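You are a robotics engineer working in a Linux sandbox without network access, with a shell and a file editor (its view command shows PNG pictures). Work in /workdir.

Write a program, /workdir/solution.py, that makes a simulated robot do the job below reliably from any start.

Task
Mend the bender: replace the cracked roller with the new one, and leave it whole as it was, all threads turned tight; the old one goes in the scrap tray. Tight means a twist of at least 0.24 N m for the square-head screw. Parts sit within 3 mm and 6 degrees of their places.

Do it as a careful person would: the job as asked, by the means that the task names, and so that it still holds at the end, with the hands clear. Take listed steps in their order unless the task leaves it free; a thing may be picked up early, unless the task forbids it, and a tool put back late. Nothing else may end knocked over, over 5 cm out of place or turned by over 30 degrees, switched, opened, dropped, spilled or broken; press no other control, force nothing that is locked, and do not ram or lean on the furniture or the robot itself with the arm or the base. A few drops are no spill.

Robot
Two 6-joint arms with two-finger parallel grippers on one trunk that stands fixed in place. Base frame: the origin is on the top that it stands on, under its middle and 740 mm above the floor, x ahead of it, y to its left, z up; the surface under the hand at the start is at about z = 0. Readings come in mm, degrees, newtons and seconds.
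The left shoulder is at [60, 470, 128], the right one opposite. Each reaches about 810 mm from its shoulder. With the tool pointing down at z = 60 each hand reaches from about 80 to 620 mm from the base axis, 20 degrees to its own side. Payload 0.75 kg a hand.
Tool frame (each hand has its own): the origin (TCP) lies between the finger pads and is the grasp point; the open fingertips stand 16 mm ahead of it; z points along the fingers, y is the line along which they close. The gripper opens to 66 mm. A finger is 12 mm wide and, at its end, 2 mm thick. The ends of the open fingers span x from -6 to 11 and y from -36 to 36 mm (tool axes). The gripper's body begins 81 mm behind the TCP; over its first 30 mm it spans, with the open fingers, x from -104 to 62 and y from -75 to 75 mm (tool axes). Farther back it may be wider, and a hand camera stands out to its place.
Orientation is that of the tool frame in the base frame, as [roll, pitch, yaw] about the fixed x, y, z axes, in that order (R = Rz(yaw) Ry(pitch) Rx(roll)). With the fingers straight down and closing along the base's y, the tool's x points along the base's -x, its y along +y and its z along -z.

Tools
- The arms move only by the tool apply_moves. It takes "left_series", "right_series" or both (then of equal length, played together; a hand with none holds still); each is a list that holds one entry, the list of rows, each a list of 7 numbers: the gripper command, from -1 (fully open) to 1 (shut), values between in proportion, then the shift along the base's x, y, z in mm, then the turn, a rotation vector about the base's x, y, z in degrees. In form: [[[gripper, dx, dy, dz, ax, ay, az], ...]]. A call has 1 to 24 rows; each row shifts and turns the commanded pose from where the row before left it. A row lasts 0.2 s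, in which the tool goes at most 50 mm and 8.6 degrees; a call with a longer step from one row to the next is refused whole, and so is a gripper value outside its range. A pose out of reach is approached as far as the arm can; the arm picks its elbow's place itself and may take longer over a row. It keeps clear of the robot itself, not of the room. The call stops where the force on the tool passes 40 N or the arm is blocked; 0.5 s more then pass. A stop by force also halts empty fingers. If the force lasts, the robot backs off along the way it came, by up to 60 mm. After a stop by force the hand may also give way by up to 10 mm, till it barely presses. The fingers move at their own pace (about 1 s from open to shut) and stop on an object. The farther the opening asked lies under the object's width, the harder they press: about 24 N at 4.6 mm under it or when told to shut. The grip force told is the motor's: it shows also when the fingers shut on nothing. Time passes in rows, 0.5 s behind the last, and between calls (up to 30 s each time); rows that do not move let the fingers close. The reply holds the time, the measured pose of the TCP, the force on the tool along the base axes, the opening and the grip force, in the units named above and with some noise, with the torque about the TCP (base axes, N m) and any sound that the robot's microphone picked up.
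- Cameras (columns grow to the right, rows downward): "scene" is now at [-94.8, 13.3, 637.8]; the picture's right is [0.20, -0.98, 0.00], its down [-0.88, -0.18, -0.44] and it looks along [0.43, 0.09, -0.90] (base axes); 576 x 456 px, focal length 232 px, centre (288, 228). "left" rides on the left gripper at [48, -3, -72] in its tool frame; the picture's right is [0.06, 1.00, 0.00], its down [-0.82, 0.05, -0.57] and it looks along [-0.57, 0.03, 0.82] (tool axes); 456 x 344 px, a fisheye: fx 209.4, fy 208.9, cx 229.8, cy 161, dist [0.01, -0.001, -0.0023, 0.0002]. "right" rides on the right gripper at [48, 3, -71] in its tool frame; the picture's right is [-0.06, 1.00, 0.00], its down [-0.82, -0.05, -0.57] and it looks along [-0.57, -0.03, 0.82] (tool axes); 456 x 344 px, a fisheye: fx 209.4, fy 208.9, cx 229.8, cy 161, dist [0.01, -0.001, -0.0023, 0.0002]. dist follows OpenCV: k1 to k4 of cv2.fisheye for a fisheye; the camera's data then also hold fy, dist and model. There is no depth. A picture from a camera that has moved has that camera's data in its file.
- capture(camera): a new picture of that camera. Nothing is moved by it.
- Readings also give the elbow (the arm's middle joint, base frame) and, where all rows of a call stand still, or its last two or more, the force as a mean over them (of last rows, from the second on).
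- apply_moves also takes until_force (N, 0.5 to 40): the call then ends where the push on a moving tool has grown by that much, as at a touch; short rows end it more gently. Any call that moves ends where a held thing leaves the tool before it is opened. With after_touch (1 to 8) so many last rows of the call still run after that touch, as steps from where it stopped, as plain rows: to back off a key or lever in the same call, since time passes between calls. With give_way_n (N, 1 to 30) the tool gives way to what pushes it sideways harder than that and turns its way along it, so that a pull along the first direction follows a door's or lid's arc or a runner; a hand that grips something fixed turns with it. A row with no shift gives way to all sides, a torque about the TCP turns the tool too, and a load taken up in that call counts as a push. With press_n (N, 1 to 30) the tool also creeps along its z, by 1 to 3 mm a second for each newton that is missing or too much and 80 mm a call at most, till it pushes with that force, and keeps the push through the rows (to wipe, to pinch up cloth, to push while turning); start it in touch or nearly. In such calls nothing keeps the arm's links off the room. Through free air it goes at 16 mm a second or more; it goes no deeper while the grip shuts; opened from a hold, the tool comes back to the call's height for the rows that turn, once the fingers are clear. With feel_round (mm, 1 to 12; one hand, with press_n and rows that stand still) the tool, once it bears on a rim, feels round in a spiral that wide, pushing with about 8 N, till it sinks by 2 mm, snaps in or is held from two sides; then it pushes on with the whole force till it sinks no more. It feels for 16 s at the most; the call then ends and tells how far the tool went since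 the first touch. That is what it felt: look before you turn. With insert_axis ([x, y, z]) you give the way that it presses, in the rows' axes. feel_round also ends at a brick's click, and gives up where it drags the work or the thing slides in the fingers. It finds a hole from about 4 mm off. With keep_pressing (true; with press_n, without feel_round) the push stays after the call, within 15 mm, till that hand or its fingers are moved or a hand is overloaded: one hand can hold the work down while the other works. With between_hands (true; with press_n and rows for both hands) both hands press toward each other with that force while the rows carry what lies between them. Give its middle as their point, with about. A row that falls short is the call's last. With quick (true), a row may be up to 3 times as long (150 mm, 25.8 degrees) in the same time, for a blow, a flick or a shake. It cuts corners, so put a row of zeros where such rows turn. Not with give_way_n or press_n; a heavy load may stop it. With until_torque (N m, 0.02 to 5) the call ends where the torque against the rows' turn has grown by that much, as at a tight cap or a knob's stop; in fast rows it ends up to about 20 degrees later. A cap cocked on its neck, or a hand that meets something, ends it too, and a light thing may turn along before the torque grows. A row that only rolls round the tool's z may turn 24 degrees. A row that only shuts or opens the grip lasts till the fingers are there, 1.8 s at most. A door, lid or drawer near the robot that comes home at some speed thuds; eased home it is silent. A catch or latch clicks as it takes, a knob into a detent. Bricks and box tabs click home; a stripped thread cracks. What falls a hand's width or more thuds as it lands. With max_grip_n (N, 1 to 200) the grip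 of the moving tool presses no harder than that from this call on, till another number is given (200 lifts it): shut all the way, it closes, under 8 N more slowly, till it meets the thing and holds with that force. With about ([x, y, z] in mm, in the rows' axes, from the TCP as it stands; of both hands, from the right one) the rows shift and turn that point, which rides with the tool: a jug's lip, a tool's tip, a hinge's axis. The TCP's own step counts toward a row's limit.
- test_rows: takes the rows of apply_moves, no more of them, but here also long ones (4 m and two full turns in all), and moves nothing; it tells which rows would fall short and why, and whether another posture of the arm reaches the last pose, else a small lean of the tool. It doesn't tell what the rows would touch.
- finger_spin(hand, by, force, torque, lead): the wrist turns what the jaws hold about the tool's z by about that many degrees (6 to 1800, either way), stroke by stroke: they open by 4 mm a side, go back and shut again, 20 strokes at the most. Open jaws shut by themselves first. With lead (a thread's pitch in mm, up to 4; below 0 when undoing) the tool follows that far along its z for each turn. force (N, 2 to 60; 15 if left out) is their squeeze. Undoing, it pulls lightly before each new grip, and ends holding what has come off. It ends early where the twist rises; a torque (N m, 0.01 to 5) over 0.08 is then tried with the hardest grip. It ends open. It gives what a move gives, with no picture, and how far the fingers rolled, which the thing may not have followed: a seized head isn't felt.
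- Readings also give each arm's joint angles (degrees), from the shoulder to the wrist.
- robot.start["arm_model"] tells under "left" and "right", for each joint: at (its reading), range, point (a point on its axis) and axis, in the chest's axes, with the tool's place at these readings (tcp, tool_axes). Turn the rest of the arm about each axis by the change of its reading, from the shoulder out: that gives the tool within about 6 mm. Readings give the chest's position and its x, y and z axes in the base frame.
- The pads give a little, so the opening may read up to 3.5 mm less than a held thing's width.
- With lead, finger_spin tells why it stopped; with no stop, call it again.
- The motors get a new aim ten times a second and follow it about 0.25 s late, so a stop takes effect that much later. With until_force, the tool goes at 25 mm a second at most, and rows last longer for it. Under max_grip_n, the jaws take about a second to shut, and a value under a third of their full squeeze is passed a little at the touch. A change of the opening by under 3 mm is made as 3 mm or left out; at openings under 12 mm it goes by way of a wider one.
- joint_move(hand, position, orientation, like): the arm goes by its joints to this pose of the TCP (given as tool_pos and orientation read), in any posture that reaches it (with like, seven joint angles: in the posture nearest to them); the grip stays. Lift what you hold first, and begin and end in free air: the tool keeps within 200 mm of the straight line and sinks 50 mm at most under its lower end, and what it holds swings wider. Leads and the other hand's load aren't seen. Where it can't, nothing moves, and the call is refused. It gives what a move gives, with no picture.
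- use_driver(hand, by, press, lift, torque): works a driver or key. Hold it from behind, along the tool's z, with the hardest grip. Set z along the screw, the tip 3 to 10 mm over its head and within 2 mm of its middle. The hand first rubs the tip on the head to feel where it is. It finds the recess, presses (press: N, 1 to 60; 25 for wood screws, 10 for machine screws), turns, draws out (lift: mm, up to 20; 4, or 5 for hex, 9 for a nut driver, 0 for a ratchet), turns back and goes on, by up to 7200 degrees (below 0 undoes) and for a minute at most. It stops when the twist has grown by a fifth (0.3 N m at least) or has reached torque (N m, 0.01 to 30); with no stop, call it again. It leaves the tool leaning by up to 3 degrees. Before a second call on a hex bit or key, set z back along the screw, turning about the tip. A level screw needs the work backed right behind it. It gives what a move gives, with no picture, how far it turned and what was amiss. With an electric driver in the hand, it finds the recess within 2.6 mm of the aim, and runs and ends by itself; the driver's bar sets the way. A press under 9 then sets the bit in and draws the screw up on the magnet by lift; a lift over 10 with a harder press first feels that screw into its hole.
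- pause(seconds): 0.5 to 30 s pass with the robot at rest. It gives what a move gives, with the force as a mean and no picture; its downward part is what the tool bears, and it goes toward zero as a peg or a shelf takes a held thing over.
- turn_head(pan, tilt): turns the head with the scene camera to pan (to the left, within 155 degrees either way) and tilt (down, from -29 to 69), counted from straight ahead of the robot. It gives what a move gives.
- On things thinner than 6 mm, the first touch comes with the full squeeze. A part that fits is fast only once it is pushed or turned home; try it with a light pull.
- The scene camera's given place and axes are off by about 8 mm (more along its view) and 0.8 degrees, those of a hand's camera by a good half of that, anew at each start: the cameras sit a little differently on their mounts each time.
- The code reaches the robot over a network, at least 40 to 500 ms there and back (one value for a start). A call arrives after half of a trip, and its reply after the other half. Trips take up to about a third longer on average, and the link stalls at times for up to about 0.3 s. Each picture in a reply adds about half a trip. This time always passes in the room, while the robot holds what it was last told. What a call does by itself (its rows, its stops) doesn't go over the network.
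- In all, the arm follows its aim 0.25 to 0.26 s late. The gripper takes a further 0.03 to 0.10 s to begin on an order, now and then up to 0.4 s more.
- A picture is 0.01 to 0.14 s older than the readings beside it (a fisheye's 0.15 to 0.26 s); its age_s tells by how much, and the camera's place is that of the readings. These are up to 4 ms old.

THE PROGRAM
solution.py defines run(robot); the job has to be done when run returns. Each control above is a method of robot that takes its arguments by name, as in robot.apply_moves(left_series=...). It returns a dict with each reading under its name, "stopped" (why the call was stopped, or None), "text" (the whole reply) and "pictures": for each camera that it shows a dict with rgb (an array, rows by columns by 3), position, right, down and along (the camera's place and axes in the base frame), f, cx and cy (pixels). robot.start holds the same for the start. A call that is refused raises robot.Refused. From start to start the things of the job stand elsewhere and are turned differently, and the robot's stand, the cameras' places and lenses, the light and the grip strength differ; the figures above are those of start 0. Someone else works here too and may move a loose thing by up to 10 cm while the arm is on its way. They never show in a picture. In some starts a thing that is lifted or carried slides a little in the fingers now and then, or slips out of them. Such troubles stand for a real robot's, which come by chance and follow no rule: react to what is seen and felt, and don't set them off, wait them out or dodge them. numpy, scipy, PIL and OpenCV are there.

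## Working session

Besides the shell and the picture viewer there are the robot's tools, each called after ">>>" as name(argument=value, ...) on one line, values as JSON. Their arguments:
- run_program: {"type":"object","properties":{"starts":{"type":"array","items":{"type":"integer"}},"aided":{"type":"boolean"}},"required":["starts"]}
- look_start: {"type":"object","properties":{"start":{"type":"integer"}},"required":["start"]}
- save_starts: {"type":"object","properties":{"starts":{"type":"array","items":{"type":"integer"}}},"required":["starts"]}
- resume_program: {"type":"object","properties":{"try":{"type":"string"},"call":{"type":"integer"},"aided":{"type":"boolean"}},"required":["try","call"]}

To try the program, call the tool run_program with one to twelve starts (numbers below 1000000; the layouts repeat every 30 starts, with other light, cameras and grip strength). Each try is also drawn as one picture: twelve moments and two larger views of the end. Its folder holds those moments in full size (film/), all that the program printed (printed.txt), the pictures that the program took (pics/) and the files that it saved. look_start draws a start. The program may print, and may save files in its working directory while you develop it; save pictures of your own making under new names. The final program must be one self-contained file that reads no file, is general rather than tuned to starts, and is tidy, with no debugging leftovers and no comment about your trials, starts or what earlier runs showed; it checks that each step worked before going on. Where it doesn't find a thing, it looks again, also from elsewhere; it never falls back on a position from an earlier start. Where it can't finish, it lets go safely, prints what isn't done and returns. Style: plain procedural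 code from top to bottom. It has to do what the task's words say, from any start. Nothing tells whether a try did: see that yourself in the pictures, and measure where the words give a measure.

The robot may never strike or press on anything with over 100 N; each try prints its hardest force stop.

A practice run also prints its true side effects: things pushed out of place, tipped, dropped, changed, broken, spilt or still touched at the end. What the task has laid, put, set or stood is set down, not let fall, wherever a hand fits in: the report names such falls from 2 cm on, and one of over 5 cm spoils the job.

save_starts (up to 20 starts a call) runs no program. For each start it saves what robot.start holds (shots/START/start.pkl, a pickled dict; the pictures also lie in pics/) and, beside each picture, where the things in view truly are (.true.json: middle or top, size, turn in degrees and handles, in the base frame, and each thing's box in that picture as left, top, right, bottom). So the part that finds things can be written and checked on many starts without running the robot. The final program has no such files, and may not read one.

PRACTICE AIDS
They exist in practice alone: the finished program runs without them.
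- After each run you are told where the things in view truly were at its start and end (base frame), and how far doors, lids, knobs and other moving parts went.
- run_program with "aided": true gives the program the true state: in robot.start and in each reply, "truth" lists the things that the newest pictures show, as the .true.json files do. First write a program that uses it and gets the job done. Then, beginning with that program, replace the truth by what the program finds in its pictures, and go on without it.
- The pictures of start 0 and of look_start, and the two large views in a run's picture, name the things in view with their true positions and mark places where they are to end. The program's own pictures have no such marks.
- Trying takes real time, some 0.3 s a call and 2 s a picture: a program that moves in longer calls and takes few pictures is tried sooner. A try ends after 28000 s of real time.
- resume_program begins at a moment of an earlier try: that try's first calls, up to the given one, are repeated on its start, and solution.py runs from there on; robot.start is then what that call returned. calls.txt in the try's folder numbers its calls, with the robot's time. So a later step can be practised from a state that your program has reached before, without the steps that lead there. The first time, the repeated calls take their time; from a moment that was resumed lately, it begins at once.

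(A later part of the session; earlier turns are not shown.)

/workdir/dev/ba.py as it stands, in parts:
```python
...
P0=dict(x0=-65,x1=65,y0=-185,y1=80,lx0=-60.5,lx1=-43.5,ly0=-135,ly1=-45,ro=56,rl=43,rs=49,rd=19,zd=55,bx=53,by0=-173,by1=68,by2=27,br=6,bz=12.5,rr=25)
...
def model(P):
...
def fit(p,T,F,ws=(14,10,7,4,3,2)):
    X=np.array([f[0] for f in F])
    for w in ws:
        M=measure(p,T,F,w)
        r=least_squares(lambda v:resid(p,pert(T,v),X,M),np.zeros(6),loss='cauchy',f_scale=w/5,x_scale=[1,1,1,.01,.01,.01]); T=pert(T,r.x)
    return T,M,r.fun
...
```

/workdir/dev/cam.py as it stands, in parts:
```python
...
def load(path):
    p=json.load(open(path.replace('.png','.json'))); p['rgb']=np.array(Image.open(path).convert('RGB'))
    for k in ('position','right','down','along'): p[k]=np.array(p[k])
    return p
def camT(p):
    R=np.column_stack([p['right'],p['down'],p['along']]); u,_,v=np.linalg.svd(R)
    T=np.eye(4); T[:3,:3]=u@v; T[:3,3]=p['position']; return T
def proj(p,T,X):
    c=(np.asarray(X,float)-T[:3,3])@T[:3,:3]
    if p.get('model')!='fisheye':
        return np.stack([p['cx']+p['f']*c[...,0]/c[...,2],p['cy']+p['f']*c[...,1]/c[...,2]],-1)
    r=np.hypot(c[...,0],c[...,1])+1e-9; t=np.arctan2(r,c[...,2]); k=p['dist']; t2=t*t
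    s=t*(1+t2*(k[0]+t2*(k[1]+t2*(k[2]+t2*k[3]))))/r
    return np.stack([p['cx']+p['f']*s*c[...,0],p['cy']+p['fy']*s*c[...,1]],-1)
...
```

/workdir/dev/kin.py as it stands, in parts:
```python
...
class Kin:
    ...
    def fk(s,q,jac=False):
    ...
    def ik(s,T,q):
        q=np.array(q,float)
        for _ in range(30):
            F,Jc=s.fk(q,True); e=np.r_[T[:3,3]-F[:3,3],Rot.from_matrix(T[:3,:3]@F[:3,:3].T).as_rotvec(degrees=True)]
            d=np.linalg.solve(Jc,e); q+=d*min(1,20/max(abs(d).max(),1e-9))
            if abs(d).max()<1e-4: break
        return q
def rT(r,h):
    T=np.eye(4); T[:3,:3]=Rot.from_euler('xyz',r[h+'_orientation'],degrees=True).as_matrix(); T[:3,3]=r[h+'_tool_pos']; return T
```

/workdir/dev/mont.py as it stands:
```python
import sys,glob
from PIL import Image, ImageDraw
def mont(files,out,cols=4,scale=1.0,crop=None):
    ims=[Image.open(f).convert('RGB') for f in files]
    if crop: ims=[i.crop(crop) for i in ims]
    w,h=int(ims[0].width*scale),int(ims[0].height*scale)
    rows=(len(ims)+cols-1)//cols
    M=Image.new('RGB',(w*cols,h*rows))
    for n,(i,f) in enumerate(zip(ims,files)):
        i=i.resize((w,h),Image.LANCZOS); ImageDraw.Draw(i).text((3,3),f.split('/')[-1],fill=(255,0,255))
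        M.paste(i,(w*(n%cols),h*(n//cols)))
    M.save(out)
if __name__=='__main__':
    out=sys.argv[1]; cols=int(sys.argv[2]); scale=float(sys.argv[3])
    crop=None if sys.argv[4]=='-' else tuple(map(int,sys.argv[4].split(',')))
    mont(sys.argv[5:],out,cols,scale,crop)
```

```bash
cd /workdir/dev; cat > an1.py <<'EOF'
from kin import *
import pickle,sys
from ba import *
np.set_printoptions(linewidth=200,suppress=True,precision=2)
P=dict(P0); P.update({'x0':-64.8,'x1':64.8,'y0': -180, 'y1': 80, 'lx0': -58.7, 'lx1': -42.1, 'ly0': -133.8, 'ly1': -47.6, 'rl': 41, 'rs': 47,  'bx': 50.6, 'by0': -166.7, 'by1': 67, 'by2': 25.6, 'br': 6, 'bz': 13,'rd':19.3,'zd':53.8})
F=model(P)
for run in ('004_start0','004_start9'):
    log=pickle.load(open(f'../runs/{run}/log.pkl','rb'))
    K=Kin(log[0][2],'left'); D=[]; qp=None; corr=None
    for n,(tag,cmd,r) in enumerate(log[:190]):
        if 'left_tool_pos' in r:
            T=rT(r,'left'); q=np.array(r['left_joint angles'])[J]; qm=K.ik(T,q)
            C=np.eye(4); C[:3,:3]=cmd['left'][1]; C[:3,3]=cmd['left'][0]; qc=K.ik(C,q)
            if qp is not None and tag=='go': D.append((qm-qp,qm-qc))
            qp=qm
        elif n>2:
            p=r['pictures']['left']; Tc=camT(p); Tc[:3,3]-=[305,45,0]
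            if corr is None:
                best=None
                for dx in (-8,0,8):
                    for dy in (-8,0,8):
                        T1=Tc.copy(); T1[:3,3]+=[dx,dy,0]; T1,M,res=fit(p,T1,F); sc=(abs(res)<.5).sum()
                        if best is None or sc>best[0]: best=(sc,T1)
                T1=best[1]
            else: T1=Tc@corr
            T1,M,res=fit(p,T1,F); corr=np.linalg.inv(Tc)@T1
            Tt=T1@np.linalg.inv(camT(p))@T
            print(tag,(abs(res)<.5).sum(),'true-read',Tt[:3,3]+[305,45,0]-T[:3,3],Rot.from_matrix(Tt[:3,:3]@T[:3,:3].T).as_rotvec(degrees=True),'q',qm,'dq',qm-qc)
    D=np.array(D)
    for j in range(6):
        a=D[D[:,0,j]>.4,1,j]; b=D[D[:,0,j]<-.4,1,j]
        print(j,'e+',a.mean().round(2),a.std().round(2),'e-',b.mean().round(2),b.std().round(2))
EOF
python3 an1.py
```

```text
rand 206 true-read [-1.54 -1.26 -4.07] [ 0.48 -1.28  0.91] q [ 59.59  28.94  69.04   0.94  83.79 -30.67] dq [-0.61  1.66 -0.28  1.4   1.21 -1.08]
rand 202 true-read [-1.59 -1.25 -4.22] [ 0.45 -1.19  0.88] q [ 59.06  28.92  69.8    0.57  82.79 -33.46] dq [-0.35  1.59 -0.73  1.35  1.17 -0.4 ]
rand 217 true-read [-2.18 -1.31 -4.29] [ 0.41 -1.61  0.86] q [ 61.14  28.88  71.18   0.05  82.23 -30.5 ] dq [-0.54  1.89 -0.43  1.03  0.78 -0.81]
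rand 203 true-read [-1.33 -1.33 -4.32] [ 0.45 -1.26  0.86] q [ 59.6   28.54  71.28   0.33  82.11 -28.09] dq [-0.19  2.13 -0.22  1.01  0.9  -0.66]
rand 203 true-read [-1.31 -1.13 -4.07] [ 0.42 -1.2   0.9 ] q [ 59.43  28.3   69.64   0.55  82.69 -32.3 ] dq [-0.3   0.45 -0.07  0.99  0.86 -0.19]
rand 217 true-read [-1.55 -1.56 -3.93] [ 0.46 -1.18  0.92] q [ 59.82  28.34  69.71   1.61  82.79 -29.54] dq [-0.57  1.07 -0.39  1.09  0.44 -0.9 ]
rand 203 true-read [-1.59 -1.6  -4.25] [ 0.41 -1.28  0.91] q [ 60.12  27.35  71.76   0.61  80.59 -27.23] dq [-0.57  2.   -0.62  1.34  1.14 -1.01]
rand 192 true-read [-2.06 -1.02 -5.96] [ 0.67 -1.07  1.26] q [ 57.55  27.28  70.86   4.37  81.99 -33.39] dq [-0.18  0.46  0.35  0.93  0.55  0.09]
rand 201 true-read [-1.37 -1.43 -3.98] [ 0.43 -1.01  0.93] q [ 58.    27.33  70.18   1.81  83.05 -34.49] dq [-0.52  0.4   0.01  1.29  0.93 -0.48]
rand 222 true-read [-1.63 -1.7  -4.03] [ 0.3  -1.49  0.89] q [ 60.84  27.29  70.22  -0.68  83.33 -28.13] dq [-0.58  0.53 -0.19  1.4   0.37 -1.13]
rand 217 true-read [-2.07 -1.53 -3.78] [ 0.48 -1.43  0.96] q [ 60.3   28.81  65.71   1.19  86.81 -30.63] dq [-0.21 -0.19  0.29  0.98  0.61 -0.08]
rand 207 true-read [-1.64 -1.35 -4.16] [ 0.43 -1.18  0.89] q [ 58.41  28.72  69.64   1.55  83.44 -36.23] dq [-0.17  1.92 -0.49  0.91  1.11 -0.27]
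rand 208 true-read [-1.38 -1.34 -4.06] [ 0.38 -1.16  0.94] q [ 59.16  28.54  67.91   1.14  84.01 -33.92] dq [-0.59  1.09 -0.02  1.24  1.06 -1.  ]
rand 213 true-read [-1.4  -1.22 -4.29] [ 0.37 -1.36  0.87] q [ 59.49  28.46  70.21  -0.16  84.23 -31.91] dq [-0.49  1.67 -0.36  1.21  0.44 -0.73]
rand 208 true-read [-1.77 -1.69 -4.3 ] [ 0.38 -1.39  0.89] q [ 60.03  26.24  73.43   0.89  80.16 -27.68] dq [-0.43  1.81 -0.6   0.77  1.36 -0.68]
rand 212 true-read [-2.22 -1.25 -4.53] [ 0.41 -1.38  0.86] q [ 58.97  26.16  73.59   2.15  80.83 -32.85] dq [-0.28  0.71  0.25  1.02  0.69 -0.39]
rand 201 true-read [-1.91 -1.34 -4.07] [ 0.43 -1.31  0.91] q [ 58.99  27.59  70.51   2.44  81.87 -33.74] dq [-0.56 -0.44  0.51  1.    0.69 -0.21]
rand 211 true-read [-2.01 -1.45 -4.11] [ 0.34 -1.39  0.94] q [ 60.08  27.74  68.97   0.83  82.93 -32.77] dq [-0.52  0.12  0.43  1.28  0.41 -0.83]
rand 213 true-read [-2.   -1.3  -4.39] [ 0.4  -1.58  0.85] q [ 60.68  27.69  71.98   0.75  82.06 -29.37] dq [-0.39  1.57 -0.4   0.73  0.85 -0.6 ]
rand 199 true-read [-1.58 -1.66 -4.02] [ 0.51 -1.26  0.96] q [ 58.92  27.71  67.67   2.64  84.45 -30.01] dq [-0.2  -0.37  0.39  0.69  0.67 -0.32]
roll 214 true-read [ 2.88 -3.21 -3.69] [ 1.21 -0.87  0.92] q [60.04 27.86 69.87 -0.08 82.69 59.8 ] dq [ 0.    0.02  0.85 -0.12 -0.48 -0.18]
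roll 200 true-read [ 0.84 -3.5  -3.71] [ 1.05 -1.38  0.91] q [59.96 27.84 70.07  0.41 82.6  30.15] dq [-0.09  0.    1.05  0.39 -0.59  0.16]
roll 157 true-read [-0.53 -2.8  -4.21] [ 0.66 -1.41  0.93] q [59.82 27.84 69.98  0.8  82.93 -0.33] dq [-0.22  0.01  0.96  0.8  -0.26 -0.32]
roll 212 true-read [-1.45 -1.46 -4.25] [ 0.4  -1.26  0.91] q [ 59.75  27.87  69.38   0.96  83.7  -30.11] dq [-0.3   0.03  0.36  0.98  0.52 -0.11]
roll 178 true-read [-1.77  0.06 -4.16] [ 0.2  -1.02  0.91] q [ 59.73  28.06  68.66   0.92  84.37 -60.23] dq [-0.32  0.23 -0.36  0.96  1.2  -0.22]
roll 205 true-read [-1.51  2.17 -4.07] [-0.05 -0.8   0.83] q [ 59.72  28.41  68.     0.85  85.3  -90.43] dq [-0.33  0.57 -1.02  0.89  2.15 -0.43]
roll 200 true-read [-0.04  2.78 -3.68] [ 0.11 -0.49  0.82] q [  59.9    28.7    67.54    0.34   85.69 -120.  ] dq [-0.14  0.87 -1.49  0.38  2.57  0.  ]
roll 201 true-read [ 1.91  3.09 -3.6 ] [ 0.26 -0.21  0.87] q [  60.14   28.81   67.46   -0.3    85.6  -149.6 ] dq [ 0.1   0.98 -1.58 -0.28  2.5   0.41]
fing 54 true-read [15.61 -1.21 -4.14] [0.44 0.79 0.25] q [ 76.08 -12.93 119.15  -0.46  74.08  75.86] dq [ 0.62 -0.01 -0.05 -0.51  0.35  0.46]
fing 36 true-read [19.08 -0.68  2.25] [ 1.04  2.01 -0.31] q [ 76.   -12.97 119.13  -0.41  74.36  75.77] dq [ 0.54 -0.04 -0.07 -0.46  0.63  0.37]
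fing 36 true-read [ 49.88 -10.26 -29.71] [-3.62  7.08 -2.5 ] q [ 75.98 -13.03 119.17  -0.39  74.29  75.84] dq [ 0.52 -0.11 -0.03 -0.43  0.55  0.44]
fing 48 true-read [ 57.32 -18.88 -53.66] [-5.55  3.35 -4.38] q [ 75.97 -13.07 119.22  -0.39  74.27  75.83] dq [ 0.51 -0.14  0.02 -0.43  0.53  0.43]
fing 44 true-read [ 65.03 -31.35 -81.02] [-7.55 -2.88 -6.47] q [ 76.03 -13.13 119.28  -0.46  74.15  75.91] dq [ 0.57 -0.21  0.08 -0.5   0.41  0.51]
0 e+ -0.41 0.25 e- -0.28 0.09
1 e+ -0.14 0.15 e- 1.63 0.81
2 e+ -0.55 0.41 e- 0.03 0.34
3 e+ 0.85 0.2 e- 0.74 0.71
4 e+ 0.76 0.4 e- 1.01 0.48
5 e+ -0.69 0.36 e- -0.2 0.28
rand 212 true-read [ 3.94  1.93 -8.06] [ 1.99 -4.46  3.77] q [ 59.79  28.84  69.17   1.01  83.66 -30.27] dq [-0.39  1.53 -0.08  1.46  1.05 -0.68]
rand 206 true-read [ 2.69  0.31 -5.83] [ 1.83 -4.45  4.07] q [ 59.12  28.85  70.13   0.61  82.65 -33.4 ] dq [-0.28  1.49 -0.33  1.38  1.   -0.34]
rand 211 true-read [ 7.12  3.13 -7.88] [ 1.7  -4.68  3.44] q [ 61.25  28.77  71.19   0.29  82.33 -30.21] dq [-0.42  1.75 -0.35  1.26  0.85 -0.52]
rand 213 true-read [ 0.68  1.   -9.58] [ 2.14 -4.33  3.06] q [ 59.7   27.75  71.8    0.32  81.57 -27.99] dq [-0.08  1.32  0.37  0.99  0.33 -0.56]
rand 205 true-read [ 3.66  2.86 -9.72] [ 2.03 -4.55  4.27] q [ 59.65  27.71  70.56   0.39  82.25 -32.14] dq [-0.06 -0.17  0.92  0.82  0.39 -0.03]
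rand 224 true-read [ 5.49  2.54 -8.22] [ 1.91 -4.68  3.24] q [ 60.07  27.76  70.23   1.56  83.14 -29.08] dq [-0.32  0.46  0.19  1.04  0.76 -0.43]
rand 212 true-read [ 3.24  1.31 -8.7 ] [ 2.12 -4.11  3.52] q [ 60.27  27.06  72.03   0.53  80.32 -26.76] dq [-0.41  1.69 -0.28  1.24  0.84 -0.54]
rand 199 true-read [  1.94   0.91 -10.5 ] [ 2.58 -4.45  4.07] q [ 57.41  27.16  71.07   4.57  81.82 -33.87] dq [-0.32  0.31  0.62  1.12  0.35 -0.4 ]
rand 214 true-read [ 3.85  1.4  -9.36] [ 1.85 -3.88  4.02] q [ 57.82  27.11  70.6    2.24  82.77 -34.63] dq [-0.69  0.15  0.5   1.71  0.62 -0.62]
rand 221 true-read [ 6.41  2.56 -7.8 ] [ 1.21 -4.08  3.28] q [ 60.82  27.1   70.56  -0.81  83.44 -27.83] dq [-0.59  0.31  0.22  1.26  0.45 -0.82]
rand 219 true-read [ 2.51  3.02 -8.82] [ 1.88 -5.11  4.36] q [ 60.18  28.69  65.84   1.24  86.72 -30.94] dq [-0.32 -0.34  0.49  1.03  0.49 -0.39]
rand 223 true-read [ 3.69  1.06 -6.73] [ 2.05 -4.52  4.17] q [ 58.4   28.76  69.45   1.76  83.47 -36.16] dq [-0.17  1.94 -0.61  1.11  1.11 -0.2 ]
rand 209 true-read [  3.86   3.78 -10.93] [ 2.2  -3.93  3.41] q [ 59.22  28.63  68.16   1.21  83.57 -33.47] dq [-0.52  1.15  0.3   1.3   0.59 -0.55]
rand 214 true-read [ 5.59 -0.68 -5.52] [ 1.34 -4.83  3.62] q [ 59.4   28.58  70.2   -0.04  84.31 -32.  ] dq [-0.57  1.76 -0.3   1.32  0.49 -0.81]
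rand 207 true-read [ 4.36  2.76 -8.61] [ 2.57 -4.25  3.13] q [ 59.84  26.19  73.72   1.27  79.66 -27.93] dq [-0.6   1.73 -0.25  1.14  0.83 -0.92]
rand 215 true-read [  2.69   0.75 -10.  ] [ 1.79 -4.56  3.91] q [ 58.95  26.1   73.74   2.21  80.65 -32.88] dq [-0.29  0.62  0.47  1.07  0.48 -0.42]
rand 213 true-read [ 3.92  3.78 -7.53] [ 1.94 -4.29  3.96] q [ 59.04  27.67  70.6    2.53  81.76 -33.79] dq [-0.5  -0.39  0.67  1.09  0.54 -0.27]
rand 218 true-read [ 3.44  1.78 -8.33] [ 1.74 -4.23  3.84] q [ 60.2   27.8   68.84   0.98  83.32 -32.76] dq [-0.4   0.14  0.37  1.42  0.77 -0.81]
rand 221 true-read [ 5.33  0.25 -4.71] [ 1.53 -4.98  3.33] q [ 60.7   27.82  72.18   1.01  82.11 -29.48] dq [-0.35  1.66 -0.14  0.98  0.86 -0.7 ]
rand 220 true-read [  0.08   2.54 -13.27] [ 2.32 -4.32  3.55] q [ 58.95  27.89  67.82   2.86  84.35 -30.01] dq [-0.17 -0.22  0.61  0.91  0.53 -0.32]
roll 203 true-read [-3.13 -1.64 -7.8 ] [ 1.88 -3.89  3.75] q [60.17 27.9  70.   -0.07 82.52 59.84] dq [ 0.15  0.07  0.98 -0.12 -0.66 -0.13]
roll 199 true-read [-1.5   0.94 -8.1 ] [ 1.96 -4.25  3.76] q [60.17 27.91 70.17  0.38 82.56 30.07] dq [ 0.15  0.06  1.19  0.35 -0.65  0.1 ]
roll 179 true-read [ 1.21  2.65 -8.25] [ 1.84 -4.22  3.73] q [59.89 27.87 70.13  0.81 82.94  0.05] dq [-0.13  0.01  1.16  0.81 -0.28  0.07]
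roll 219 true-read [ 3.65  2.01 -8.1 ] [ 1.89 -4.44  3.82] q [ 59.87  27.93  69.28   1.05  83.78 -30.09] dq [-0.16  0.06  0.33  1.07  0.56 -0.08]
roll 191 true-read [ 5.67  0.39 -8.25] [ 1.66 -4.62  3.86] q [ 59.78  28.3   68.37   1.13  84.76 -60.28] dq [-0.26  0.43 -0.58  1.16  1.56 -0.28]
roll 210 true-read [ 7.5  -2.28 -7.7 ] [ 1.65 -4.4   3.76] q [ 59.83  28.61  67.8    0.67  85.38 -89.89] dq [-0.22  0.75 -1.16  0.71  2.21  0.1 ]
roll 200 true-read [ 6.91 -5.44 -7.7 ] [ 1.52 -4.41  3.71] q [  59.99   28.66   67.76    0.39   85.41 -120.  ] dq [-0.06  0.81 -1.23  0.43  2.28 -0.02]
roll 211 true-read [ 5.8  -7.61 -8.13] [ 1.4  -4.15  3.76] q [  60.2    28.73   67.69   -0.28   85.66 -149.74] dq [ 0.15  0.9  -1.33 -0.27  2.55  0.25]
fing 74 true-read [ 27.     3.26 -16.46] [-2.32  1.86  1.22] q [ 76.01 -13.26 119.27  -0.5   74.08  76.01] dq [ 0.57 -0.34  0.09 -0.55  0.32  0.63]
fing 76 true-read [ 4.    0.51 -5.78] [ 0.6  -3.18  2.57] q [ 76.05 -13.27 119.25  -0.53  74.19  76.06] dq [ 0.61 -0.34  0.07 -0.58  0.44  0.68]
fing 63 true-read [ 11.29   1.04 -11.55] [-0.25 -2.59  1.87] q [ 76.02 -13.37 119.35  -0.55  74.29  76.04] dq [ 0.59 -0.44  0.17 -0.6   0.54  0.65]
fing 53 true-read [ 49.26  -1.47 -42.64] [-4.77  0.18 -2.45] q [ 76.04 -13.38 119.4   -0.55  74.25  76.05] dq [ 0.6  -0.46  0.22 -0.6   0.5   0.67]
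fing 50 true-read [-10.97   0.73   8.82] [ 2.91 -4.76  3.63] q [ 76.03 -13.4  119.42  -0.55  74.25  76.05] dq [ 0.6  -0.47  0.24 -0.6   0.5   0.67]
0 e+ -0.36 0.32 e- -0.19 0.09
1 e+ -0.41 0.09 e- 1.46 0.66
2 e+ -0.25 0.41 e- 0.47 0.47
3 e+ 0.99 0.2 e- 0.87 0.8
4 e+ 0.56 0.47 e- 0.75 0.4
5 e+ -0.53 0.37 e- -0.12 0.25
```

```bash
cd /workdir/dev; cat > an2.py <<'EOF'
from kin import *
import pickle,sys
from ba import *
np.set_printoptions(linewidth=200,suppress=True,precision=2)
P=dict(P0); P.update({'x0':-64.8,'x1':64.8,'y0': -180, 'y1': 80, 'lx0': -58.7, 'lx1': -42.1, 'ly0': -133.8, 'ly1': -47.6, 'rl': 41, 'rs': 47,  'bx': 50.6, 'by0': -166.7, 'by1': 67, 'by2': 25.6, 'br': 6, 'bz': 13,'rd':19.3,'zd':53.8})
F=model(P)
for run in ('004_start9',):
    log=pickle.load(open(f'../runs/{run}/log.pkl','rb'))
    K=Kin(log[0][2],'left'); D=[]; qp=np.zeros(6); corr=None
    for n,(tag,cmd,r) in enumerate(log[:172]):
        if 'left_tool_pos' in r:
            T=rT(r,'left'); q=np.array(r['left_joint angles'])[J]; qm=K.ik(T,q)
            if tag=='go': step=qm-qp; qp=qm
        elif n>2:
            p=r['pictures']['left']; Tc=camT(p); Tc[:3,3]-=[305,45,0]
            if corr is None:
                best=None
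                for dx in (-8,0,8):
                    for dy in (-8,0,8):
                        T1=Tc.copy(); T1[:3,3]+=[dx,dy,0]; T1,M,res=fit(p,T1,F); sc=(abs(res)<.5).sum()
                        if best is None or sc>best[0]: best=(sc,T1)
                T1=best[1]
            else: T1=Tc@corr
            T1,M,res=fit(p,T1,F); corr=np.linalg.inv(Tc)@T1
            Tt=T1@np.linalg.inv(camT(p))@T; Tt[:3,3]+=[305,45,0]
            print(tag,'step',step,'true-read q',K.ik(Tt,qm)-qm)
EOF
python3 an2.py
```

```text
rand step [-0.02 -0.04  0.06 -0.05  0.06 -0.02] true-read q [ 1.42  0.06  1.53 -4.78 -1.91  5.97]
rand step [-0.67  0.01  0.96 -0.4  -1.   -3.13] true-read q [ 1.6   0.06  1.11 -4.69 -1.63  6.51]
rand step [ 2.13 -0.08  1.06 -0.32 -0.32  3.19] true-read q [ 1.05  0.03  1.58 -4.84 -2.12  5.47]
rand step [-1.56 -1.03  0.61  0.03 -0.76  2.22] true-read q [ 1.83  0.17  1.69 -4.81 -1.91  5.83]
rand step [-0.04 -0.03 -1.25  0.07  0.68 -4.15] true-read q [ 1.48 -0.03  2.04 -5.   -2.26  6.64]
rand step [ 0.41  0.05 -0.33  1.18  0.89  3.06] true-read q [ 1.32 -0.04  1.71 -5.01 -2.2   5.37]
rand step [ 0.21 -0.7   1.8  -1.03 -2.82  2.32] true-read q [ 1.5   0.41  1.12 -4.76 -1.47  5.89]
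rand step [-2.87  0.09 -0.97  4.04  1.5  -7.11] true-read q [ 1.87  0.19  1.61 -5.22 -2.16  6.69]
rand step [ 0.41 -0.05 -0.47 -2.34  0.95 -0.76] true-read q [ 1.28  0.13  1.59 -4.3  -2.18  5.93]
rand step [ 3.   -0.01 -0.05 -3.05  0.67  6.81] true-read q [ 0.88 -0.1   1.8  -4.16 -2.36  4.9 ]
rand step [-0.64  1.59 -4.71  2.04  3.28 -3.12] true-read q [ 1.73 -0.68  2.89 -5.31 -2.88  6.68]
rand step [-1.78  0.07  3.61  0.52 -3.24 -5.22] true-read q [ 1.53  0.05  1.24 -4.84 -1.78  6.46]
rand step [ 0.82 -0.13 -1.29 -0.55  0.09  2.7 ] true-read q [ 1.21  0.04  2.1  -4.53 -2.11  5.28]
rand step [ 0.18 -0.05  2.04 -1.25  0.74  1.47] true-read q [ 1.38  0.11  0.97 -4.67 -2.1   5.84]
rand step [ 0.44 -2.39  3.51  1.3  -4.64  4.07] true-read q [ 1.45  0.45  1.01 -5.09 -1.19  5.55]
rand step [-0.89 -0.09  0.02  0.95  0.98 -4.95] true-read q [ 1.69  0.02  1.93 -4.92 -2.66  6.53]
rand step [ 0.09  1.57 -3.14  0.32  1.11 -0.92] true-read q [ 1.3  -0.39  2.09 -4.77 -2.2   6.02]
rand step [ 1.16  0.12 -1.76 -1.55  1.57  1.03] true-read q [ 1.41 -0.07  1.79 -4.62 -2.12  5.9 ]
rand step [ 0.5   0.02  3.34  0.03 -1.21  3.29] true-read q [ 1.49 -0.01  1.   -5.03 -1.88  5.79]
rand step [-1.76  0.08 -4.35  1.85  2.24 -0.53] true-read q [ 1.84 -0.26  2.96 -4.95 -2.9   5.98]
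roll step [ 1.22  0.06  2.06 -2.93 -1.77 89.74] true-read q [ 2.16  0.2   1.28 -4.33 -1.45  6.62]
roll step [ -0.03  -0.06   0.34   0.54  -0.1  -29.5 ] true-read q [ 2.   -0.19  1.99 -4.68 -1.9   6.55]
roll step [ -0.24   0.03  -0.14   0.34   0.56 -30.08] true-read q [ 1.58 -0.35  2.24 -4.57 -2.2   6.08]
roll step [ -0.03   0.1   -0.95   0.27   0.94 -30.15] true-read q [ 1.45 -0.07  1.75 -4.77 -2.07  5.99]
roll step [ -0.06   0.25  -0.69  -0.04   0.79 -30.05] true-read q [ 1.34  0.21  1.3  -4.78 -2.22  5.86]
roll step [ -0.04   0.3   -0.54  -0.28   0.56 -29.82] true-read q [ 1.21  0.99 -0.1  -4.54 -1.48  5.55]
roll step [  0.23   0.09  -0.13  -0.37   0.08 -30.04] true-read q [ 1.41  1.48 -0.9  -4.48 -1.22  5.69]
roll step [  0.21   0.06  -0.07  -0.67   0.26 -29.62] true-read q [ 1.52  1.86 -1.44 -4.16 -0.97  5.8 ]
```

```bash
cd /workdir/dev; ls ../runs/004_start9/pics/*png | tail -12; python3 - <<'EOF'
import glob
from PIL import Image
import numpy as np
fs=sorted(glob.glob('../runs/004_start9/pics/*png'))[-12:]
ims=[(255*(np.array(Image.open(f).convert('RGB'))/255.)**.6).astype('uint8') for f in (fs[0],fs[3],fs[6],fs[11])]
M=np.vstack([np.hstack(ims[:2]),np.hstack(ims[2:])])
Image.fromarray(M).resize((M.shape[1]*2,M.shape[0]*2),Image.BICUBIC).save('../pics/a.png')
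EOF
```

```text
../runs/004_start9/pics/202_left.png
../runs/004_start9/pics/205_left.png
../runs/004_start9/pics/208_left.png
../runs/004_start9/pics/212_left.png
../runs/004_start9/pics/215_left.png
../runs/004_start9/pics/218_left.png
../runs/004_start9/pics/221_right.png
../runs/004_start9/pics/225_right.png
../runs/004_start9/pics/228_right.png
../runs/004_start9/pics/231_right.png
../runs/004_start9/pics/234_right.png
../runs/004_start9/pics/237_right.png
```

View /workdir/pics/a.png

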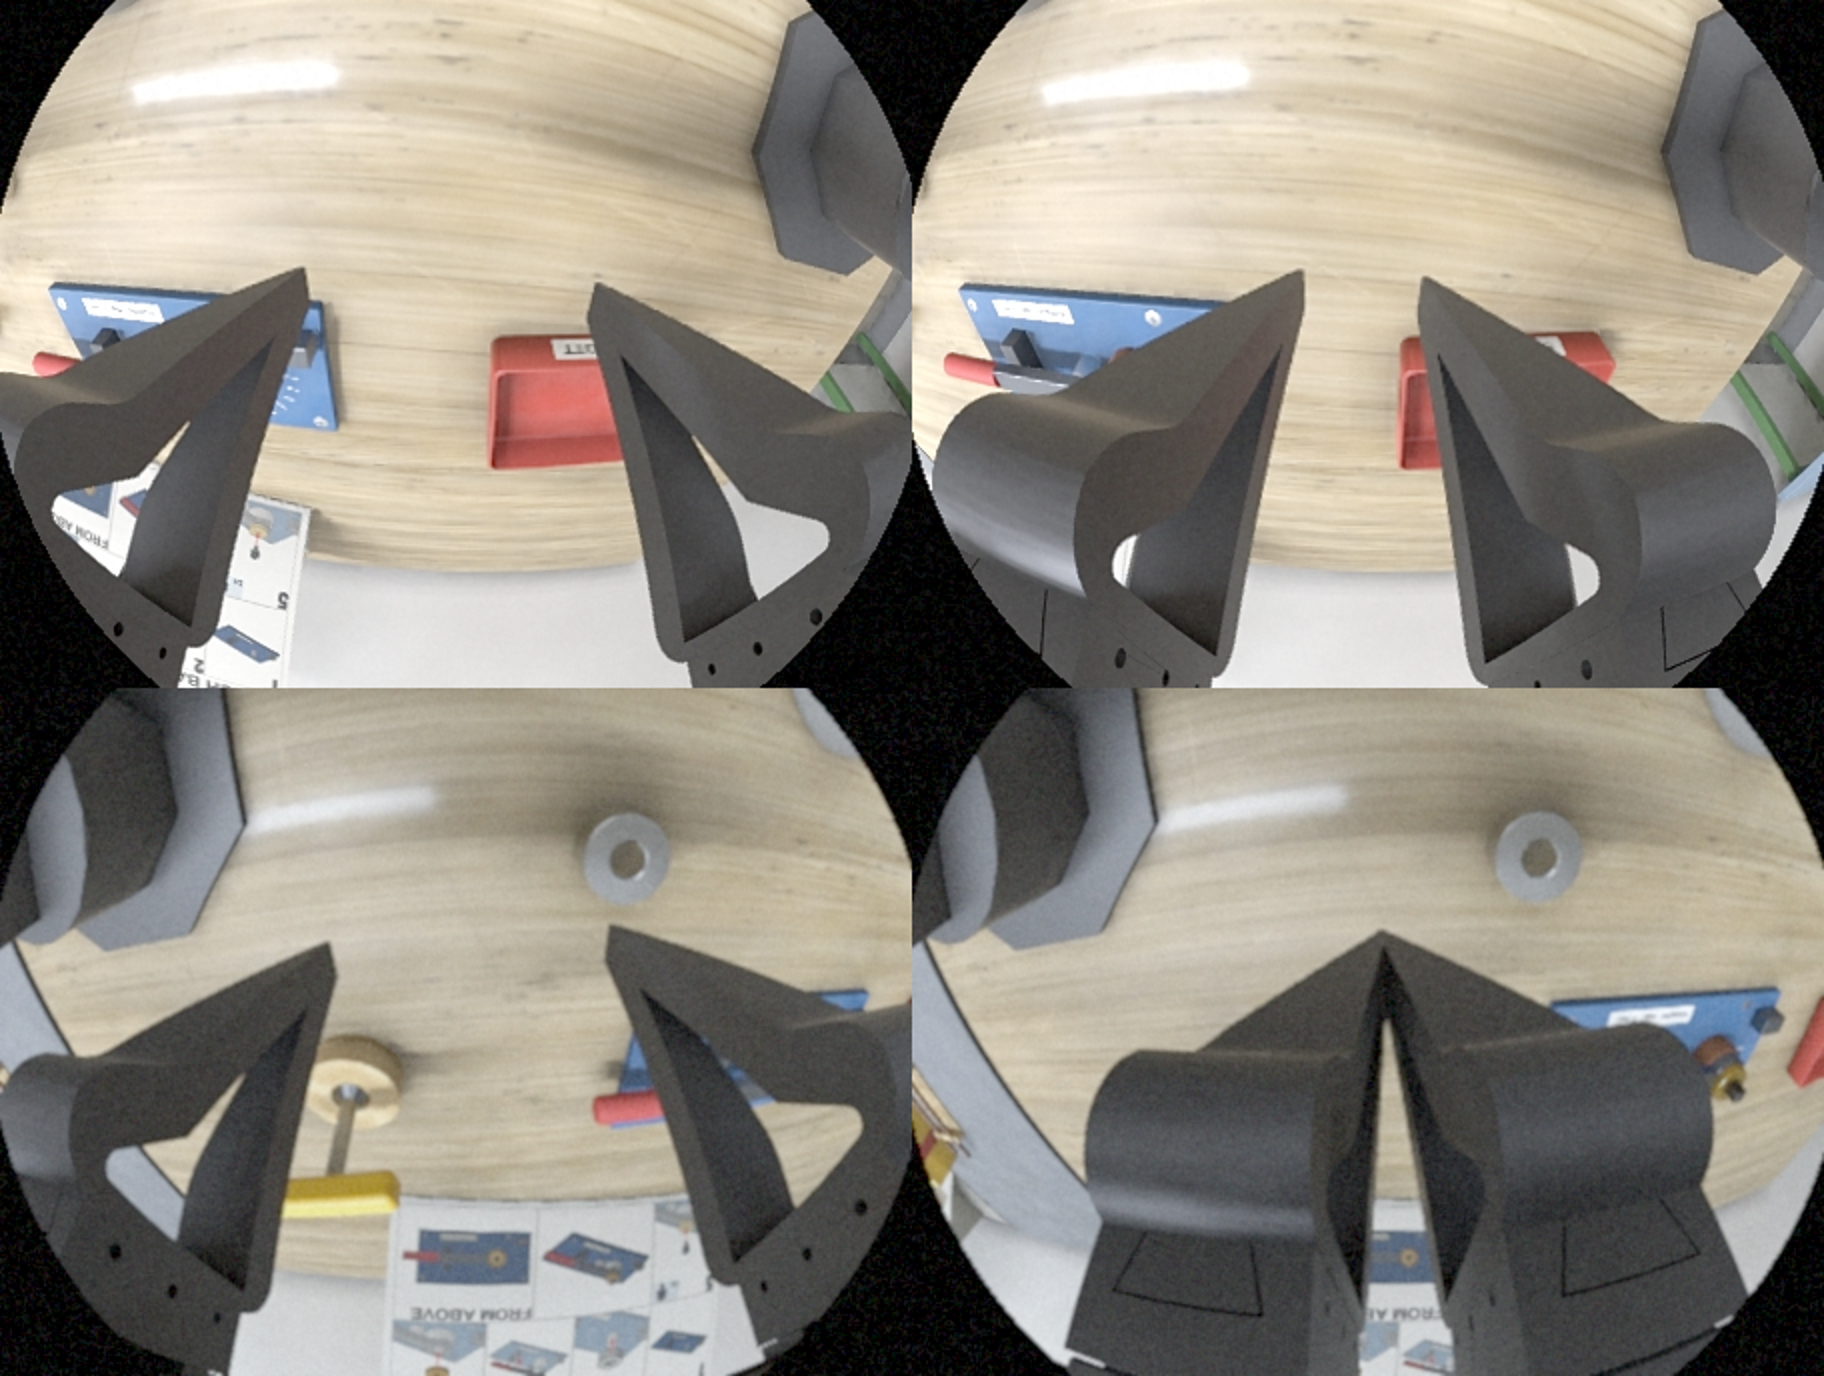

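```bash
cd /workdir/dev; cat > fing.py <<'EOF'
from cam import *
from kin import rT
import pickle,glob
from scipy.optimize import least_squares
from scipy.ndimage import map_coordinates, gaussian_filter1d
np.set_printoptions(linewidth=200,suppress=True,precision=2)
starts=[pickle.load(open(f'../shots/{i}/start.pkl','rb')) for i in range(30)]
NOM={}
for h in('left','right'):
    Ms=[np.linalg.inv(rT(s,h))@camT(s['pictures'][h]) for s in starts]
    T=np.eye(4); T[:3,3]=np.mean([m[:3,3] for m in Ms],0); T[:3,:3]=Rot.from_matrix([m[:3,:3] for m in Ms]).mean().as_matrix(); NOM[h]=T
if __name__=='__main__':
    for h in NOM: print(h,NOM[h][:3,3],Rot.from_matrix(NOM[h][:3,:3]).as_rotvec(degrees=True).round(3), NOM[h][:3,:3].T.round(4).tolist())
    p=starts[9]['pictures']['left']
    f=lambda x,y:((x+.5)/2-.5,(y+.5)/2-.5)
    obs={'top':[(304,267),(598,283),(391,269),(511,276)],'low':[(309,303),(587,318),(393,305),(507,311)],'bot':[(213,628),(657,640),(318,655),(557,660)],'sh':[(50,376),(850,412),(145,393),(745,420)]}
    ws=[(-1,66),(1,66),(-1,26.4),(1,26.4)]
    def fun(v):
        T=NOM['left'].copy(); T[1,3]+=v[-1]
        return np.concatenate([proj(p,T,[v[3*i],s*(w/2+v[3*i+1]),v[3*i+2]])-f(*o) for i,k in enumerate(obs) for (s,w),o in zip(ws,obs[k])])
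    r=least_squares(fun,[6,0,16,-6,0,16,-10,2,-60,20,20,-30,0]); print(r.x[:-1].reshape(-1,3),r.x[-1],r.fun)
EOF
python3 fing.py
```

```text
left [ 47.48  -2.84 -72.25] [-28.09 -26.44  83.64] [[0.0597, 0.9982, -0.0003], [-0.8167, 0.0487, -0.575], [-0.574, 0.0346, 0.8181]]
right [ 47.54   2.85 -71.33] [-26.89 -28.53  90.22] [[-0.06, 0.9982, -0.0003], [-0.8166, -0.0493, -0.5751], [-0.5741, -0.0343, 0.8181]]
[[  5.05  -0.29   6.62]
 [ -4.87  -0.11   7.52]
 [-29.28   6.9  -61.07]
 [ 18.68  19.36 -47.37]] 2.0604386097742005 [ 0.1   0.07  0.1  -0.49  0.31  0.45  0.37 -0.    0.63 -0.2   0.65 -0.86 -0.2   0.63 -0.17  0.44  0.68 -0.06  1.04  1.73 -0.19 -1.53 -0.45 -0.01 -2.32 -0.69 -2.52 -0.6   0.72  0.61  0.82  0.34]
```

```bash
cd /workdir/dev; cat > fing2.py <<'EOF'
from fing import *
inst=[]  # (hand, [(pic,width)])
for run in ('004_start0','004_start9'):
    log=pickle.load(open(f'../runs/{run}/log.pkl','rb'))
    for h in('left','right'):
        L=[(r['pictures'][h],log[n-1][2][h+'_gripper_width']) for n,(t,c,r) in enumerate(log) if t=='fing' and h in r['pictures']]
        inst.append((h,L[:5]))
for s in starts:
    for h in('left','right'): inst.append((h,[(s['pictures'][h],s[h+'_gripper_width'])]))
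# polyline: shoulder, tip top, tip low, bottom
V=np.array([[18.68,19.36,-47.37],[5.05,0,7],[-4.87,0,7.5],[-29.28,6.9,-61.07]])
def lines(V): return [(V[0],V[1],np.linspace(.15,.97,14)),(V[2],V[3],np.linspace(.15,.85,4)),(V[4],V[5],np.linspace(.04,.9,14))]
V=V[[0,1,1,2,2,3]].copy()
def pts(V,w):
    X=[];D=[];S=[]
    for s in(-1,1):
        for a,b,ts in lines(V):
            for t in ts: X.append(((a+(b-a)*t)+[0,w/2,0])*[1,s,1]); D.append((b-a)*[1,s,1]/np.linalg.norm(b-a)); S.append(s)
    return np.array(X),np.array(D),np.array(S)
def meas(p,T,V,w,win):
    g=np.log(p['rgb'].astype(np.float32).max(2)+40) if win>3 else p['rgb'].astype(np.float32).mean(2)/100
    X,D,S=pts(V,w); uv=proj(p,T,X); t=proj(p,T,X+.1*D)-uv; t/=np.linalg.norm(t,axis=1)[:,None]; n=np.stack([t[:,1],-t[:,0]],1)*-S[:,None]
    s=np.arange(-win-3,win+3.01,.25); q=uv[:,None]+s[None,:,None]*n[:,None]
    pr=map_coordinates(g,[q[...,1],q[...,0]],order=1,mode='nearest'); G=gaussian_filter1d(pr,3,order=1,axis=1)[:,12:-12]*4; out=[]
    for i in range(len(X)):
        k=G[i].argmax()
        if k in(0,G.shape[1]-1) or G[i,k]<.08: continue
        o=s[12+k]+.125*(G[i,k-1]-G[i,k+1])/(G[i,k-1]-2*G[i,k]+G[i,k+1]); out.append((i,*(uv[i]+o*n[i]),*n[i]))
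    return np.array(out)
def res(p,T,V,w,M): return ((proj(p,T,pts(V,w)[0][M[:,0].astype(int)])-M[:,1:3])*M[:,3:5]).sum(1)
def mT(h,v):
    T=NOM[h].copy(); T[:3,3]+=v[:3]; T[:3,:3]=Rot.from_rotvec(v[3:],degrees=True).as_matrix()@T[:3,:3]; return T
SIG=np.array([2.5,2.5,2.5,.3,.3,.3])
E=[]
for h,L in inst:
    v=np.zeros(6)
    for win in(20,12,6):
        Ms=[meas(p,mT(h,v),V,w,win) for p,w in L]
        v=least_squares(lambda v:np.concatenate([res(p,mT(h,v),V,w,M) for (p,w),M in zip(L,Ms)]+[v/SIG*1.5]),v,loss='cauchy',f_scale=win/4).x
    E.append(v)
for win in(6,4,3,2,2):
    Ms=[[meas(p,mT(h,v),V,w,win) for p,w in L] for (h,L),v in zip(inst,E)]
    for it in range(4):
        N=18+6*len(inst); H=np.zeros((N,N)); b=np.zeros(N); rs=[]
        for j,((h,L),v,MM) in enumerate(zip(inst,E,Ms)):
            f=lambda V,v:np.concatenate([res(p,mT(h,v),V,w,M) for (p,w),M in zip(L,MM)])
            r=f(V,v); rs.append(r); Jm=np.column_stack([(f(V+np.eye(18)[i].reshape(6,3)*1e-3,v)-r)/1e-3 for i in range(18)]+[(f(V,v+np.eye(6)[i]*1e-3)-r)/1e-3 for i in range(6)])
            W=1/(1+(r/(win/6))**2)/.4**2; ix=np.r_[0:18,18+6*j:24+6*j]; H[np.ix_(ix,ix)]+=Jm.T@(Jm*W[:,None]); b[ix]+=Jm.T@(W*r)
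            k=np.arange(18+6*j,24+6*j); H[k,k]+=1/SIG**2; b[k]+=v/SIG**2
        H[np.arange(18),np.arange(18)]+=1
        d=-np.linalg.solve(H,b); V=V+d[:18].reshape(6,3); E=[v+d[18+6*j:24+6*j] for j,v in enumerate(E)]
    print(win,np.median(abs(np.concatenate(rs))))
print(V); E=np.array(E); print(E[:4]); print(E[[4,5,22,23]]); print(E[4:].mean(0),E[4:].std(0),abs(E).max(0)); print([round(float(np.median(abs(r))),2) for r in rs]); print(E[4::2].mean(0),E[5::2].mean(0))
EOF
time python3 fing2.py
```

```text
6 0.10267094415536548
4 0.11104317971617071
3 0.09571922107397575
2 0.09406349901833
2 0.08654154011880624
[[ 19.9   28.87 -45.65]
 [  7.88   2.74  14.44]
 [ -1.83  -0.02  16.49]
 [ -5.06   0.86   7.65]
 [ -5.41   0.95   6.67]
 [-30.3    7.89 -61.78]]
[[-2.68 -3.66  5.9  -0.73  0.09  0.48]
 [ 1.88  0.9  -2.4   0.15 -0.07  0.32]
 [ 3.23  1.43  6.67 -0.39  0.46 -0.32]
 [-0.06 -3.34  0.08 -0.68 -0.39  0.25]]
[[-2.66 -3.66  5.91 -0.71  0.06  0.48]
 [ 1.86  0.82 -2.42  0.11 -0.07  0.27]
 [ 3.45  1.43  6.47 -0.38  0.36 -0.3 ]
 [ 0.09 -3.13 -0.36 -0.58 -0.38  0.29]]
[-0.04  0.32 -0.16 -0.11 -0.    0.02] [3.69 2.7  4.64 0.3  0.24 0.28] [ 8.74  6.47 10.42  0.96  0.54  0.7 ]
[0.08, 0.11, 0.13, 0.12, 0.06, 0.05, 0.1, 0.06, 0.08, 0.07, 0.08, 0.08, 0.07, 0.1, 0.08, 0.09, 0.11, 0.08, 0.12, 0.08, 0.06, 0.08, 0.1, 0.1, 0.09, 0.06, 0.08, 0.05, 0.12, 0.09, 0.07, 0.07, 0.09, 0.07, 0.1, 0.06, 0.09, 0.06, 0.08, 0.09, 0.06, 0.06, 0.09, 0.07, 0.09, 0.1, 0.08, 0.09, 0.1, 0.09, 0.06, 0.06, 0.08, 0.11, 0.06, 0.13, 0.06, 0.1, 0.08, 0.07, 0.09, 0.08, 0.08, 0.06]
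[ 0.47 -0.01  0.76 -0.26  0.03 -0.06] [-0.55  0.64 -1.09  0.04 -0.04  0.09]
real	0m43.595s
user	0m43.140s
sys	0m0.183s
```

```bash
cd /workdir
cat > solution.py <<'EOF'
import numpy as np, time, pickle, sys
sys.path.insert(0,'/workdir/dev')
from kin import *
np.set_printoptions(linewidth=200,suppress=True,precision=2)
def run(robot):
    S={'cmd':{h:rT(robot.start,h) for h in('left','right')},'r':robot.start}
    K=Kin(robot.start,'left'); t0=time.time()
    def send(h,Ts,g=-1):
        rows=[];C=S['cmd'][h]
        for T in Ts:
            rows.append([g,*(T[:3,3]-C[:3,3]),*Rot.from_matrix(T[:3,:3]@C[:3,:3].T).as_rotvec(degrees=True)]);C=T
        S['r']=robot.apply_moves(**{h+'_series':[[list(map(float,x)) for x in rows]]}); S['cmd'][h]=C
    def mk(p,yaw):
        T=np.eye(4);T[:3,:3]=Rot.from_euler('xyz',[180,0,yaw],degrees=True).as_matrix();T[:3,3]=p;return T
    def line(h,T,step=25):
        C=S['cmd'][h]; d=T[:3,3]-C[:3,3]; a=Rot.from_matrix(T[:3,:3]@C[:3,:3].T).as_rotvec(degrees=True)
        n=int(max(2,np.ceil(np.linalg.norm(d)/step),np.ceil(np.linalg.norm(a)/8))); Ts=[]
        for k in range(1,n+1):
            U=np.eye(4);U[:3,:3]=Rot.from_rotvec(a*k/n,degrees=True).as_matrix()@C[:3,:3];U[:3,3]=C[:3,3]+d*k/n;Ts.append(U)
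        send(h,Ts)
    def q(): return K.ik(rT(S['r'],'left'),np.array(S['r']['left_joint angles'])[J])
    def err(G):
        T=rT(S['r'],'left'); return np.r_[T[:3,3]-G[:3,3],Rot.from_matrix(T[:3,:3]@G[:3,:3].T).as_rotvec(degrees=True)]
    line('right',mk([300,-300,220],180)); line('left',mk([305,45,130],90))
    W=np.array([.25,1.15,.8,.25,.45,.3])
    for method in ('side','sidehold','dither'):
        rng=np.random.default_rng(1); E=[]; t1=time.time()
        qc=K.ik(S['cmd']['left'],q())
        for k in range(7):
            G=mk(np.array([305,45,130])+rng.normal(size=3)*3,90); qd=K.ik(G,q()); es=[]
            s=np.where(np.linalg.solve(K.fk(qd,True)[1],[0,0,-1,0,0,0])<-.005,-1,1)
            for it in range(3):
                qc=qc+qd-q()
                if method=='dither': seq=[qc+s*W*(-1)**(i//2)*1.5*(1-(i//2)/8) for i in range(16)]+[qc]
                else:
                    b=-s*(2*W+.5); seq=[qc+b,qc+b,qc+b*.5,qc+b*.25,qc+b*.1,qc]
                    if method=='sidehold': seq+=[qc,qc-s*W*.6]
                send('left',[K.fk(x) for x in seq]); es.append(err(G))
            S['r']=robot.pause(seconds=1.5); es.append(err(G))
            G2=G.copy(); G2[2,3]-=20; T=K.fk(qc); 
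            Ts=[]
            for i in range(1,6):
                U=T.copy(); U[2,3]-=4*i; Ts.append(U)
            send('left',Ts); es.append(err(G2))
            send('left',[K.fk(qc)])
            E.append(es)
        E=np.array(E); print(method,s,time.time()-t1)
        for i in range(5): print('  ',i,'mean',E[1:,i].mean(0),'std',E[1:,i].std(0))
EOF
```

```text
(no output)
```

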